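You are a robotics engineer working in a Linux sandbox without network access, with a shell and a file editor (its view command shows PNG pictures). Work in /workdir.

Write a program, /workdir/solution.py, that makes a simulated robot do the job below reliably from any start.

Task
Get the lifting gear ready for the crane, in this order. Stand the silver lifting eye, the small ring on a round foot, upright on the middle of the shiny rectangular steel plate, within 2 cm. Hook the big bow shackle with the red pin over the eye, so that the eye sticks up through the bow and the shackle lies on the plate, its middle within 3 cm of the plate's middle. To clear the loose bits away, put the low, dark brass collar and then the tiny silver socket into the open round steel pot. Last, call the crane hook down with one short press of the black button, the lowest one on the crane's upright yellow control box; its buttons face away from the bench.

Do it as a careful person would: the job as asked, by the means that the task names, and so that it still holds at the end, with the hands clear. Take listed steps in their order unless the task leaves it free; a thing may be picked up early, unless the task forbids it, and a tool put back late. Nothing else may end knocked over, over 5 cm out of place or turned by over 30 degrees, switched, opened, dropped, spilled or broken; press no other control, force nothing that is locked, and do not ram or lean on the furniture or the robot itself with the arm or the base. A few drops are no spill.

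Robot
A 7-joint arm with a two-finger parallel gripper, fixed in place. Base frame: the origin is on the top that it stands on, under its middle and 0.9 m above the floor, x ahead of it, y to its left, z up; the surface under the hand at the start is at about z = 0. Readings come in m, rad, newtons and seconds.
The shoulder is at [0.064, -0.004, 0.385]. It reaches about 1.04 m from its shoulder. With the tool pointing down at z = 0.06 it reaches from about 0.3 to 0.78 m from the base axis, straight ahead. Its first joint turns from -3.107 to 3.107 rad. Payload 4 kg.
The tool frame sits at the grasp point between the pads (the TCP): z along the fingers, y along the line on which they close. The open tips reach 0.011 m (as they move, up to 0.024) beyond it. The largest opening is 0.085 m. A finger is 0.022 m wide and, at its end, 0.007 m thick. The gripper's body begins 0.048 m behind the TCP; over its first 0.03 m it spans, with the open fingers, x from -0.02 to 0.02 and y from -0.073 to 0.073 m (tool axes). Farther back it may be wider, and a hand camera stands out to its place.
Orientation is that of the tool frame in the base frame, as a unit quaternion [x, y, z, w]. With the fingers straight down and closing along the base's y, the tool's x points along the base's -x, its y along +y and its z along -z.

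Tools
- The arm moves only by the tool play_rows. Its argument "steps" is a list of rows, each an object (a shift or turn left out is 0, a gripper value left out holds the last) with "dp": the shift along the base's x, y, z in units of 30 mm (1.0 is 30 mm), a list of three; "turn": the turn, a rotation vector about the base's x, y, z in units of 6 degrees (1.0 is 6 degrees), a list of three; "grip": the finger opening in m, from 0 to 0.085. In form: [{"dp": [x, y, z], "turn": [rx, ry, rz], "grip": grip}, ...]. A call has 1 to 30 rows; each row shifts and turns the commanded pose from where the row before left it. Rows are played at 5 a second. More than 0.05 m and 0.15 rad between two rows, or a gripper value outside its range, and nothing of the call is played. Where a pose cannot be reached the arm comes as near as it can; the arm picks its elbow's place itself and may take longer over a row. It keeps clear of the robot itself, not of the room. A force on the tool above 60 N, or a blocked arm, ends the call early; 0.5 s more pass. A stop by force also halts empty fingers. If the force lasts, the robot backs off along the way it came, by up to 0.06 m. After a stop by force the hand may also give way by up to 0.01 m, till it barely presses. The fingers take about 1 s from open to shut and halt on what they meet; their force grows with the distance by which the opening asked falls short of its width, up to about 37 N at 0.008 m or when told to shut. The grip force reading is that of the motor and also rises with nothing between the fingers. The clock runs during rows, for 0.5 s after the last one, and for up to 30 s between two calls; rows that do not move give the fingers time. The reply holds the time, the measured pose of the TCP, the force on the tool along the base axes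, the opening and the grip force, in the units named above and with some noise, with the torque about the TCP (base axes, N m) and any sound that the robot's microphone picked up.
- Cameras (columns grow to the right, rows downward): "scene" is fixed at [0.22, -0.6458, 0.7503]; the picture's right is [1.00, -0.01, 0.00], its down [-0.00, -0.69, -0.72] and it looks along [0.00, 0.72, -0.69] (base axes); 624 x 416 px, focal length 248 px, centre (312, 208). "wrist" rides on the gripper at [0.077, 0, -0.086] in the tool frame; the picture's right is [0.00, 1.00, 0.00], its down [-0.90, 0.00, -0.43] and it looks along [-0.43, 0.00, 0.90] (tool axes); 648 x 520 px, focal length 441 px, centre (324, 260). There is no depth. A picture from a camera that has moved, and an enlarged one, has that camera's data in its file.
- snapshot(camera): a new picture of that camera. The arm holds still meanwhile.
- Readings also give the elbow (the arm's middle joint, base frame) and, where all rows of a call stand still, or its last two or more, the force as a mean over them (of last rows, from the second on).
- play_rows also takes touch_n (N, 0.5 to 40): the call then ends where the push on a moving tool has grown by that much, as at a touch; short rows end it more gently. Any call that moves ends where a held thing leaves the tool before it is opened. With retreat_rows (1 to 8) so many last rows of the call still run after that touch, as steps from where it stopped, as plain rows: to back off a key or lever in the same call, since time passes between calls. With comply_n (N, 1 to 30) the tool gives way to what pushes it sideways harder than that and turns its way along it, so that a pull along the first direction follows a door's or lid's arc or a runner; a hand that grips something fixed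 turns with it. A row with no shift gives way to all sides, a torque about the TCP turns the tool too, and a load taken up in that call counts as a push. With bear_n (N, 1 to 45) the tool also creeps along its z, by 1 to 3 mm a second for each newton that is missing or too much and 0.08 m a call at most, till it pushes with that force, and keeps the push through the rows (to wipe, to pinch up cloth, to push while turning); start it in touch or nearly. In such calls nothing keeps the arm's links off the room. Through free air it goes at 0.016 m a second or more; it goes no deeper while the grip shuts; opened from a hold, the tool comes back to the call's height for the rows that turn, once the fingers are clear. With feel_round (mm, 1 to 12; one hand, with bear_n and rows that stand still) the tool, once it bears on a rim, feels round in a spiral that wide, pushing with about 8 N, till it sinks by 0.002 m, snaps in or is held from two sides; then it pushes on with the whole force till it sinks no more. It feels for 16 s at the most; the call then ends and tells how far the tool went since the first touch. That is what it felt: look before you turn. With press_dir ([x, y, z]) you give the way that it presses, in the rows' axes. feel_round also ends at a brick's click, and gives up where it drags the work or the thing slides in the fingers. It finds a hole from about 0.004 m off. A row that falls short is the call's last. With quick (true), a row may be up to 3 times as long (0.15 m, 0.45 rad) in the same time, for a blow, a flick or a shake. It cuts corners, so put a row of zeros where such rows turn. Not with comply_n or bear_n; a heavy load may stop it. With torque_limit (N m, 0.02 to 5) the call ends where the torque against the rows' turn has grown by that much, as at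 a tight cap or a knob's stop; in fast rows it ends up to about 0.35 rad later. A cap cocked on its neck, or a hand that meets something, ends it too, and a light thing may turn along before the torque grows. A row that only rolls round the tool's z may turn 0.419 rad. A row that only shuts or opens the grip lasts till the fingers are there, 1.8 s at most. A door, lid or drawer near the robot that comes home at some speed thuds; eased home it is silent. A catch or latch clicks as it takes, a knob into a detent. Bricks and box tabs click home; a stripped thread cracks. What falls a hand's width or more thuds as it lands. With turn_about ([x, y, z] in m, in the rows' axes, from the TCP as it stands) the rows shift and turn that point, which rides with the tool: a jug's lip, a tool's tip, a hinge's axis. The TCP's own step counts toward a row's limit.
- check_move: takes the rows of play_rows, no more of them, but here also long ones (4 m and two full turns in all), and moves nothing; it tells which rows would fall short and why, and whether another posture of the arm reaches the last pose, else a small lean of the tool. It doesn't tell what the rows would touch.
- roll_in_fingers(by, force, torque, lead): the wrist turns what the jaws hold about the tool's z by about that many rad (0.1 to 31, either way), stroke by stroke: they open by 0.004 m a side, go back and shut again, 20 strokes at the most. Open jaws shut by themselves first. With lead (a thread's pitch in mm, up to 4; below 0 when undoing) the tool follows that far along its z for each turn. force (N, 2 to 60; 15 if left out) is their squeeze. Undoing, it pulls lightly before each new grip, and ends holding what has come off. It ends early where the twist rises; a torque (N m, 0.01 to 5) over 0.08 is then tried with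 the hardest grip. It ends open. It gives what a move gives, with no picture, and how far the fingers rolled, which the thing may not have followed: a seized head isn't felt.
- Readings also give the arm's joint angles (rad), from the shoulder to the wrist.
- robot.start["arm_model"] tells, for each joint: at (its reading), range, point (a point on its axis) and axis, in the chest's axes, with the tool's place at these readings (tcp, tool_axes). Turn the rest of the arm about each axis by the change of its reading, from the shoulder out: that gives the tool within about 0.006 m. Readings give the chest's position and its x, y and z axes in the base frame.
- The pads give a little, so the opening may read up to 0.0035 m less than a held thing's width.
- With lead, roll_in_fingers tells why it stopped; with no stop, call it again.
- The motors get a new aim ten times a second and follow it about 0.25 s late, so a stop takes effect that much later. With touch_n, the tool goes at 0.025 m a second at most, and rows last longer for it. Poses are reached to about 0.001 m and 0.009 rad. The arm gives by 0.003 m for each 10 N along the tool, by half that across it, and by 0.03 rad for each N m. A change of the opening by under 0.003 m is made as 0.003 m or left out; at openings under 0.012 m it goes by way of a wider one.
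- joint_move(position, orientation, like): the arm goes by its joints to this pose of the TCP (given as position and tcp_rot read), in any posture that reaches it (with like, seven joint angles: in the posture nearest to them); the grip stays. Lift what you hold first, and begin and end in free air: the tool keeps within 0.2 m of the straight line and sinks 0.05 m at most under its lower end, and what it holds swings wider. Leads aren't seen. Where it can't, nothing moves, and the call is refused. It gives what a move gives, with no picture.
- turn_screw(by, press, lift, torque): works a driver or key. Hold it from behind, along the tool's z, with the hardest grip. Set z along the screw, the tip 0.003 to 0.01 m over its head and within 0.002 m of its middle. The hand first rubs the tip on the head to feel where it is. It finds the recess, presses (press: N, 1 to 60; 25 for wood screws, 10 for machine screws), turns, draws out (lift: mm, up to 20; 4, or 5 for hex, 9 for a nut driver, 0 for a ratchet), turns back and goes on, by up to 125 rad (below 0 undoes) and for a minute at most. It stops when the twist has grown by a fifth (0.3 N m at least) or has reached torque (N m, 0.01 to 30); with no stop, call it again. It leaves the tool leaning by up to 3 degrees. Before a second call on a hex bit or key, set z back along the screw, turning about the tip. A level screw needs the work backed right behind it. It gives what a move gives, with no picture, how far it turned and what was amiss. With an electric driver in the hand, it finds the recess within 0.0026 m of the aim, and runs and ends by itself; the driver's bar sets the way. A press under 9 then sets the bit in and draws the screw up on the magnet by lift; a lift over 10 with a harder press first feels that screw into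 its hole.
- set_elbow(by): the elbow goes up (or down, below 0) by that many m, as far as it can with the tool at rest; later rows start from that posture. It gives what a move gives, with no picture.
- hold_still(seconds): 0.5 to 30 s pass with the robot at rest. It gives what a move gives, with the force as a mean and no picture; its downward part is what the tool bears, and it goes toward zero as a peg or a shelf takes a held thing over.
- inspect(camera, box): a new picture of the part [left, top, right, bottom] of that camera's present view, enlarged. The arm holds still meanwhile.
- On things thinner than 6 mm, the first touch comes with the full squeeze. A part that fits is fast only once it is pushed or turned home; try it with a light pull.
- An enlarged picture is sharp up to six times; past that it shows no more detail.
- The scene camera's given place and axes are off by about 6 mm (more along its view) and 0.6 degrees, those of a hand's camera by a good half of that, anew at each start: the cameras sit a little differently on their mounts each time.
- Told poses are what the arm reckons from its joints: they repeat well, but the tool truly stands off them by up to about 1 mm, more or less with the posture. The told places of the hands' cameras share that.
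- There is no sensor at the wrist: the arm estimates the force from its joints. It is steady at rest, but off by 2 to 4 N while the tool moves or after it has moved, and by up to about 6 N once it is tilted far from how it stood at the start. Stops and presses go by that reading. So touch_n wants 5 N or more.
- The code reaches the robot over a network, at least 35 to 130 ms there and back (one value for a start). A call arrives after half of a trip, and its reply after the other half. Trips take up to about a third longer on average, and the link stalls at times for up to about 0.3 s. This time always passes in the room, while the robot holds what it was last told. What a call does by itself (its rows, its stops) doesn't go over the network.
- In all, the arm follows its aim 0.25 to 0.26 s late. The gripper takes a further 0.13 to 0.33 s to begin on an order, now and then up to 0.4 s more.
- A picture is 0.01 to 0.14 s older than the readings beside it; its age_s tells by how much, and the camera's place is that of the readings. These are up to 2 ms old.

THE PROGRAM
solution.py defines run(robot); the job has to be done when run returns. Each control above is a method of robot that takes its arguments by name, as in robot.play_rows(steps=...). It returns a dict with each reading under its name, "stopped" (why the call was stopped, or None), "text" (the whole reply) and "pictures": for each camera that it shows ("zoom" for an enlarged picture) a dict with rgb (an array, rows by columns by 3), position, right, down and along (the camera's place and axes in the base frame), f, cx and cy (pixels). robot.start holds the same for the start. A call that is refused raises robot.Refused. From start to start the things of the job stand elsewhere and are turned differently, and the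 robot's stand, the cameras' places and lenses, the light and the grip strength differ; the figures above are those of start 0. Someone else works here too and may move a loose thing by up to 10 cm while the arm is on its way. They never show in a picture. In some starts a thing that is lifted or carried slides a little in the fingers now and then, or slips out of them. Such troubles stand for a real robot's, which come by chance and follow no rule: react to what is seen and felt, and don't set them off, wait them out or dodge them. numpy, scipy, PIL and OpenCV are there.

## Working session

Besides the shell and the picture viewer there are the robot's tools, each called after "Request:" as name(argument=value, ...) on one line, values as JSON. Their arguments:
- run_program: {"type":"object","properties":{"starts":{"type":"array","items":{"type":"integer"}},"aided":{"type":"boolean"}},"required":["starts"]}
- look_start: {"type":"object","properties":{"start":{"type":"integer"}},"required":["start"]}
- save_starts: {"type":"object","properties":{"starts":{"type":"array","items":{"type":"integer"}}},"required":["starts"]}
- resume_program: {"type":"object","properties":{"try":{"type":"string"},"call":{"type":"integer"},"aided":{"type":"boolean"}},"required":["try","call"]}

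Start 0 reads:
time: 0.0
position: [0.3814, 0.3359, 0.3486]
tcp_rot: [0.0, 1.0, 0.0, 0.0]
force: [0.0, 0.0, 0.0]
torque: [0.0, 0.0, 0.0]
opening: 0.0851
grasp_force: 0.1
joint angles: [0.716, 0.424, -0.133, 1.511, 0.058, 1.21, 2.285]
elbow: [0.1941, 0.1091, 0.7691]
chest position: [-0.0, -0.0001, 0.3847]
chest axes: [[1.0, 0.0, 0.0], [0.0, 1.0, 0.0], [0.0, 0.0, 1.0]]
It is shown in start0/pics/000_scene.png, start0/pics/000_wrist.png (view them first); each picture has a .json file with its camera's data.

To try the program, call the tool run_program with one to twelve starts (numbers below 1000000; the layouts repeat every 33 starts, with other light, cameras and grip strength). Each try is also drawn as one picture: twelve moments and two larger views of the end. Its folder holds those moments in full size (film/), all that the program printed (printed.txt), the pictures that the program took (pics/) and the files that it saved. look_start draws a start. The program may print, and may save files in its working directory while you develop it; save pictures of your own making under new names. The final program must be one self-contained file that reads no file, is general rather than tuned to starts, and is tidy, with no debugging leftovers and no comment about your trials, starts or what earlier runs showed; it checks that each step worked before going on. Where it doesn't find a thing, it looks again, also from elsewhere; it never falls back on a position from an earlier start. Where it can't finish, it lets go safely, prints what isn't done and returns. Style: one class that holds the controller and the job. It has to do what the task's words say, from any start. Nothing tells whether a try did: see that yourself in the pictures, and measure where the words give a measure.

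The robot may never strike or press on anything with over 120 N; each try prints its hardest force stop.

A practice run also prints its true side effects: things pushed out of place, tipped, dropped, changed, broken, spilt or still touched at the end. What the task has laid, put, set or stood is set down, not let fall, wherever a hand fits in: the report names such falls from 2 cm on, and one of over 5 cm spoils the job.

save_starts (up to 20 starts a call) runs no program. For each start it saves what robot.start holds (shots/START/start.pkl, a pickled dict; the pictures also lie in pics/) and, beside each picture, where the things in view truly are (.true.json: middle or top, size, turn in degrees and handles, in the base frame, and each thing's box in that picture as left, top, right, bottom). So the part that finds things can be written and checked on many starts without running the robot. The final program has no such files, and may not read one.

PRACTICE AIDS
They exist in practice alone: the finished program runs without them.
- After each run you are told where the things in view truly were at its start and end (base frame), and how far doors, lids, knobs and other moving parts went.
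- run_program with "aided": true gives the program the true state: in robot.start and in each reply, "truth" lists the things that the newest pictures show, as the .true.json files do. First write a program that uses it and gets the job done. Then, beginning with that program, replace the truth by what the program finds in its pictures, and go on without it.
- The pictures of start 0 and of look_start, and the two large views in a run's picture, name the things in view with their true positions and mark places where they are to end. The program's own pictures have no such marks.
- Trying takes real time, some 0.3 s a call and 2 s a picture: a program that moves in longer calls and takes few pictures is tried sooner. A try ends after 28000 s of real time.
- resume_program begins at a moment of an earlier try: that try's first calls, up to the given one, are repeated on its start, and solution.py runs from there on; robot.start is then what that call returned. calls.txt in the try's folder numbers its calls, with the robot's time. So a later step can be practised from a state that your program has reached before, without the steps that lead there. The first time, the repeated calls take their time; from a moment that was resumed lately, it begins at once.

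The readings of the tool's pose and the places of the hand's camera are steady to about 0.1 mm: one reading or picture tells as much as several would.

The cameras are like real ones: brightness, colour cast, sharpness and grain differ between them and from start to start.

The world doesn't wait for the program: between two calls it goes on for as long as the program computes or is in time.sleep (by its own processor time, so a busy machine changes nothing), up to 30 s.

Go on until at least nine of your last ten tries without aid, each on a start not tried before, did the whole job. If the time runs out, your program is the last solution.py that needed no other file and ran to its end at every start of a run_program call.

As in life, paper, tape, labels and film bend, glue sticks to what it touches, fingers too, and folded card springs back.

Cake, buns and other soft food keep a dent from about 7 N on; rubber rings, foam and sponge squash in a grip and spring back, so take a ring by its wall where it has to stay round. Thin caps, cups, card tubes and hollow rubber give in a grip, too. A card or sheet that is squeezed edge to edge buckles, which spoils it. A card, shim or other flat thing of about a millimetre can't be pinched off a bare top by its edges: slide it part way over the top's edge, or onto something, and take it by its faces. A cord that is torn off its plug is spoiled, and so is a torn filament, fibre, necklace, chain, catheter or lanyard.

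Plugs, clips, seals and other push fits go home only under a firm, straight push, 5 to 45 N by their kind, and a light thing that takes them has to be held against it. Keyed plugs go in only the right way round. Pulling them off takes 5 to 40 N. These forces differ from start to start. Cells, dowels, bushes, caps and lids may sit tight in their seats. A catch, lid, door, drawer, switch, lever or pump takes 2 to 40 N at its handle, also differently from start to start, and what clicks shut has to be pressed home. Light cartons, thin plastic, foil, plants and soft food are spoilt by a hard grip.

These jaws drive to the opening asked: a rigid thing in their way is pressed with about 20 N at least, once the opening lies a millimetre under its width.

```bash
cd /workdir && ls -laR . | head -50 && cat start0/pics/*.json && nproc && python3 -c "import numpy, scipy, cv2, PIL; print(numpy.__version__, scipy.__version__, cv2.__version__, PIL.__version__)"; python3 --version; pip list 2>/dev/null
```

```text
.:
total 16
drwxr-xr-x  4 agent agent 4096 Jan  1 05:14 .
drwxr-xr-x 22 root  root  4096 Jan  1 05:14 ..
drwxr-xr-x  2 agent agent 4096 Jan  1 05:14 pics
drwxr-xr-x  3 agent agent 4096 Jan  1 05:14 start0

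./pics:
total 8
drwxr-xr-x 2 agent agent 4096 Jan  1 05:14 .
drwxr-xr-x 4 agent agent 4096 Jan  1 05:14 ..

./start0:
total 12
drwxr-xr-x 3 agent agent 4096 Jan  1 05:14 .
drwxr-xr-x 4 agent agent 4096 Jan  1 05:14 ..
drwxr-xr-x 2 agent agent 4096 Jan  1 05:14 pics

./start0/pics:
total 944
drwxr-xr-x 2 agent agent   4096 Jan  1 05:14 .
drwxr-xr-x 3 agent agent   4096 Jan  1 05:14 ..
-rw-r--r-- 1 agent agent    192 Jan  1  1970 000_scene.json
-rw-r--r-- 1 agent agent 438614 Jan  1  1970 000_scene.png
-rw-r--r-- 1 agent agent    195 Jan  1  1970 000_wrist.json
-rw-r--r-- 1 agent agent 507560 Jan  1  1970 000_wrist.png
{"position": [0.22, -0.6458, 0.7503], "right": [1.0, -0.0062, 0.0], "down": [-0.0043, -0.6919, -0.722], "along": [0.0045, 0.722, -0.6919], "f": 247.7, "cx": 312.0, "cy": 208.0, "age_s": 0.024}{"position": [0.305, 0.3354, 0.4353], "right": [0.0015, 1.0, 0.0002], "down": [0.9025, -0.0015, 0.4307], "along": [0.4307, -0.0005, -0.9025], "f": 440.9, "cx": 324.0, "cy": 260.0, "age_s": 0.027}2
2.3.5 1.16.1 4.12.0 12.3.0
Python 3.13.15
```

View /workdir/start0/pics/000_scene.png

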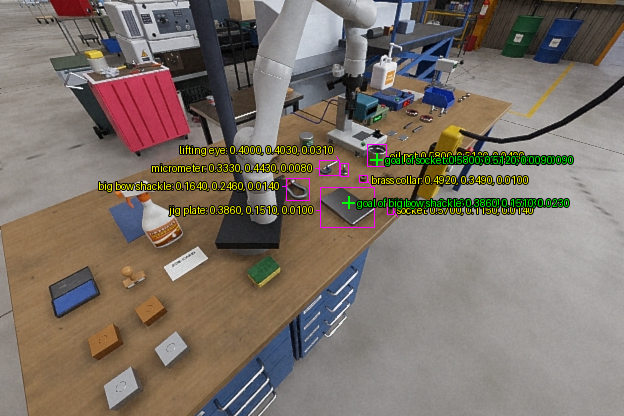

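View /workdir/start0/pics/000_wrist.png

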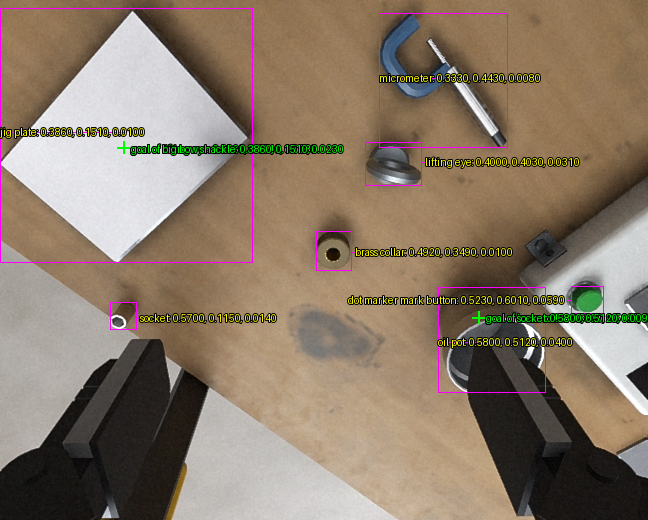

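Request:
save_starts(starts=[0,1,2,3,4,5,6,7,8,9,10,11,12,13,14,15,16,17,18,19])

```text
shots/0: start.pkl, pics/000_scene.true.json, pics/000_wrist.true.json
shots/1: start.pkl, pics/000_scene.true.json, pics/000_wrist.true.json
shots/2: start.pkl, pics/000_scene.true.json, pics/000_wrist.true.json
shots/3: start.pkl, pics/000_scene.true.json, pics/000_wrist.true.json
shots/4: start.pkl, pics/000_scene.true.json, pics/000_wrist.true.json
shots/5: start.pkl, pics/000_scene.true.json, pics/000_wrist.true.json
shots/6: start.pkl, pics/000_scene.true.json, pics/000_wrist.true.json
shots/7: start.pkl, pics/000_scene.true.json, pics/000_wrist.true.json
shots/8: start.pkl, pics/000_scene.true.json, pics/000_wrist.true.json
shots/9: start.pkl, pics/000_scene.true.json, pics/000_wrist.true.json
shots/10: start.pkl, pics/000_scene.true.json, pics/000_wrist.true.json
shots/11: start.pkl, pics/000_scene.true.json, pics/000_wrist.true.json
shots/12: start.pkl, pics/000_scene.true.json, pics/000_wrist.true.json
shots/13: start.pkl, pics/000_scene.true.json, pics/000_wrist.true.json
shots/14: start.pkl, pics/000_scene.true.json, pics/000_wrist.true.json
shots/15: start.pkl, pics/000_scene.true.json, pics/000_wrist.true.json
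shots/16: start.pkl, pics/000_scene.true.json, pics/000_wrist.true.json
shots/17: start.pkl, pics/000_scene.true.json, pics/000_wrist.true.json
shots/18: start.pkl, pics/000_scene.true.json, pics/000_wrist.true.json
shots/19: start.pkl, pics/000_scene.true.json, pics/000_wrist.true.json
```

```bash
cd /workdir && ls -R shots/0 && cat shots/0/pics/000_scene.true.json && echo && cat shots/0/pics/000_wrist.true.json && python3 -c "
import pickle
s=pickle.load(open('shots/0/start.pkl','rb'))
for k,v in s.items():
    if k=='pictures':
        for c,p in v.items(): print(c,{a:(b.shape if a=='rgb' else b) for a,b in p.items()})
    else: print(k,v)
"
```

```text
shots/0:
pics
start.pkl

shots/0/pics:
000_scene.json
000_scene.png
000_scene.true.json
000_wrist.json
000_wrist.png
000_wrist.true.json
{"time_s": 0.0, "things": [{"name": "lifting eye", "centre": [0.4, 0.403, 0.031], "size": [0.05, 0.039, 0.062], "yaw": 78.0, "tilt": 0, "foot_top_z": [0.0, 0.062], "box": [340, 163, 348, 176]}, {"name": "jig plate", "centre": [0.386, 0.151, 0.01], "size": [0.2, 0.14, 0.02], "yaw": -49.0, "tilt": 0, "foot_top_z": [0.0, 0.02], "box": [320, 187, 374, 227]}, {"name": "big bow shackle", "centre": [0.164, 0.246, 0.014], "size": [0.157, 0.115, 0.035], "yaw": -45.0, "tilt": 3, "foot_top_z": [-0.007, 0.036], "box": [286, 178, 309, 200]}, {"name": "brass collar", "centre": [0.492, 0.349, 0.01], "size": [0.036, 0.031, 0.02], "yaw": 125.0, "tilt": 0, "foot_top_z": [0.0, 0.02], "box": [359, 175, 367, 182]}, {"name": "oil pot", "centre": [0.58, 0.512, 0.04], "size": [0.098, 0.093, 0.08], "yaw": 130.0, "tilt": 0, "foot_top_z": [0.0, 0.08], "box": [367, 144, 386, 166]}, {"name": "socket", "centre": [0.57, 0.115, 0.014], "size": [0.019, 0.018, 0.028], "yaw": 60.0, "tilt": 0, "foot_top_z": [0.0, 0.028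], "box": [387, 207, 393, 214]}, {"name": "micrometer", "centre": [0.333, 0.443, 0.008], "size": [0.132, 0.052, 0.015], "yaw": 42.0, "tilt": 0, "foot_top_z": [0.0, 0.016], "box": [319, 160, 339, 175]}, {"name": "dot marker mark button", "centre": [0.523, 0.601, 0.059], "handles": [[0.523, 0.601, 0.065]], "moves": "slides", "axis": [0.0, 0.0, -1.0], "now": -0.0, "shut_open": [0.0, 0.005]}]}
{"time_s": 0.0, "things": [{"name": "lifting eye", "centre": [0.4, 0.403, 0.031], "size": [0.05, 0.039, 0.062], "yaw": 78.0, "tilt": 0, "foot_top_z": [0.0, 0.062], "box": [365, 142, 421, 185]}, {"name": "jig plate", "centre": [0.386, 0.151, 0.01], "size": [0.2, 0.14, 0.02], "yaw": -49.0, "tilt": 0, "foot_top_z": [0.0, 0.02], "box": [0, 8, 252, 262]}, {"name": "big bow shackle", "centre": [0.164, 0.246, 0.014], "size": [0.157, 0.115, 0.035], "yaw": -45.0, "tilt": 3, "foot_top_z": [-0.007, 0.036]}, {"name": "brass collar", "centre": [0.492, 0.349, 0.01], "size": [0.036, 0.031, 0.02], "yaw": 125.0, "tilt": 0, "foot_top_z": [0.0, 0.02], "box": [316, 231, 351, 270]}, {"name": "oil pot", "centre": [0.58, 0.512, 0.04], "size": [0.098, 0.093, 0.08], "yaw": 130.0, "tilt": 0, "foot_top_z": [0.0, 0.08], "box": [438, 287, 545, 392]}, {"name": "socket", "centre": [0.57, 0.115, 0.014], "size": [0.019, 0.018, 0.028], "yaw": 60.0, "tilt": 0, "foot_top_z": [0.0, 0.028], "box": [110, 302, 136, 329]}, {"name": "micrometer", "centre": [0.333, 0.443, 0.008], "size": [0.132, 0.052, 0.015], "yaw": 42.0, "tilt": 0, "foot_top_z": [0.0, 0.016], "box": [379, 13, 507, 147]}, {"name": "dot marker mark button", "centre": [0.523, 0.601, 0.059], "handles": [[0.523, 0.601, 0.065]], "moves": "slides", "axis": [0.0, 0.0, -1.0], "now": -0.0, "shut_open": [0.0, 0.005], "box": [571, 286, 603, 313]}]}stopped None
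text time: 0.0
position: [0.3814, 0.3359, 0.3486]
tcp_rot: [0.0, 1.0, 0.0, 0.0]
force: [0.0, 0.0, 0.0]
torque: [0.0, 0.0, 0.0]
opening: 0.0851
grasp_force: 0.1
joint angles: [0.716, 0.424, -0.133, 1.511, 0.058, 1.21, 2.285]
elbow: [0.1941, 0.1091, 0.7691]
chest position: [-0.0, -0.0001, 0.3847]
chest axes: [[1.0, 0.0, 0.0], [0.0, 1.0, 0.0], [0.0, 0.0, 1.0]]
time 0.0
position [0.3814, 0.3359, 0.3486]
tcp_rot [0.0, 1.0, 0.0, 0.0]
force [0.0, 0.0, 0.0]
torque [0.0, 0.0, 0.0]
opening 0.0851
grasp_force 0.1
joint angles [0.716, 0.424, -0.133, 1.511, 0.058, 1.21, 2.285]
elbow [0.1941, 0.1091, 0.7691]
chest position [-0.0, -0.0001, 0.3847]
chest axes [[1.0, 0.0, 0.0], [0.0, 1.0, 0.0], [0.0, 0.0, 1.0]]
scene {'position': array([ 0.22  , -0.6458,  0.7503]), 'right': array([ 1.    , -0.0062,  0.    ]), 'down': array([-0.0043, -0.6919, -0.722 ]), 'along': array([ 0.0045,  0.722 , -0.6919]), 'f': 247.7, 'cx': 312.0, 'cy': 208.0, 'age_s': 0.024, 'rgb': (416, 624, 3)}
wrist {'position': array([0.305 , 0.3354, 0.4353]), 'right': array([1.5e-03, 1.0e+00, 2.0e-04]), 'down': array([ 0.9025, -0.0015,  0.4307]), 'along': array([ 4.307e-01, -5.000e-04, -9.025e-01]), 'f': 440.9, 'cx': 324.0, 'cy': 260.0, 'age_s': 0.027, 'rgb': (520, 648, 3)}
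arm_model {'at': [0.71576, 0.42429, -0.1323, 1.51076, 0.05794, 1.20986, 2.28411], 'range': [[-3.05433, 3.05433], [-2.19911, 2.19911], [-3.05433, 3.05433], [0.03491, 2.53073], [-3.05433, 3.05433], [-2.04204, 2.04204], [-3.05433, 3.05433]], 'point': [[0.06, 0.0, -0.1283], [0.0635, -0.0041, 0.0], [0.1331, 0.048, 0.1918], [0.1937, 0.1091, 0.3838], [0.3166, 0.2607, 0.3107], [0.3814, 0.3358, 0.2733], [0.3813, 0.336, 0.1059]], 'axis': [[0.0, 0.0, 1.0], [-0.6562, 0.7546, 0.0], [-0.3106, -0.2701, -0.9114], [-0.7412, 0.6691, 0.0543], [-0.6127, -0.7073, 0.3526], [-0.7559, 0.6547, 0.0], [-0.0003, -0.0004, 1.0]], 'slides': [False, False, False, False, False, False, False], 'tcp': [0.3814, 0.336, -0.0362], 'tool_axes': [[-1.0, 0.0004, -0.0003], [0.0004, 1.0, 0.0004], [0.0003, 0.0004, -1.0]]}
```

Request:
save_starts(starts=[20,21,22,23,24,25,26,27,28,29,30,31,32])

```text
shots/20: start.pkl, pics/000_scene.true.json, pics/000_wrist.true.json
shots/21: start.pkl, pics/000_scene.true.json, pics/000_wrist.true.json
shots/22: start.pkl, pics/000_scene.true.json, pics/000_wrist.true.json
shots/23: start.pkl, pics/000_scene.true.json, pics/000_wrist.true.json
shots/24: start.pkl, pics/000_scene.true.json, pics/000_wrist.true.json
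shots/25: start.pkl, pics/000_scene.true.json, pics/000_wrist.true.json
shots/26: start.pkl, pics/000_scene.true.json, pics/000_wrist.true.json
shots/27: start.pkl, pics/000_scene.true.json, pics/000_wrist.true.json
shots/28: start.pkl, pics/000_scene.true.json, pics/000_wrist.true.json
shots/29: start.pkl, pics/000_scene.true.json, pics/000_wrist.true.json
shots/30: start.pkl, pics/000_scene.true.json, pics/000_wrist.true.json
shots/31: start.pkl, pics/000_scene.true.json, pics/000_wrist.true.json
shots/32: start.pkl, pics/000_scene.true.json, pics/000_wrist.true.json
```

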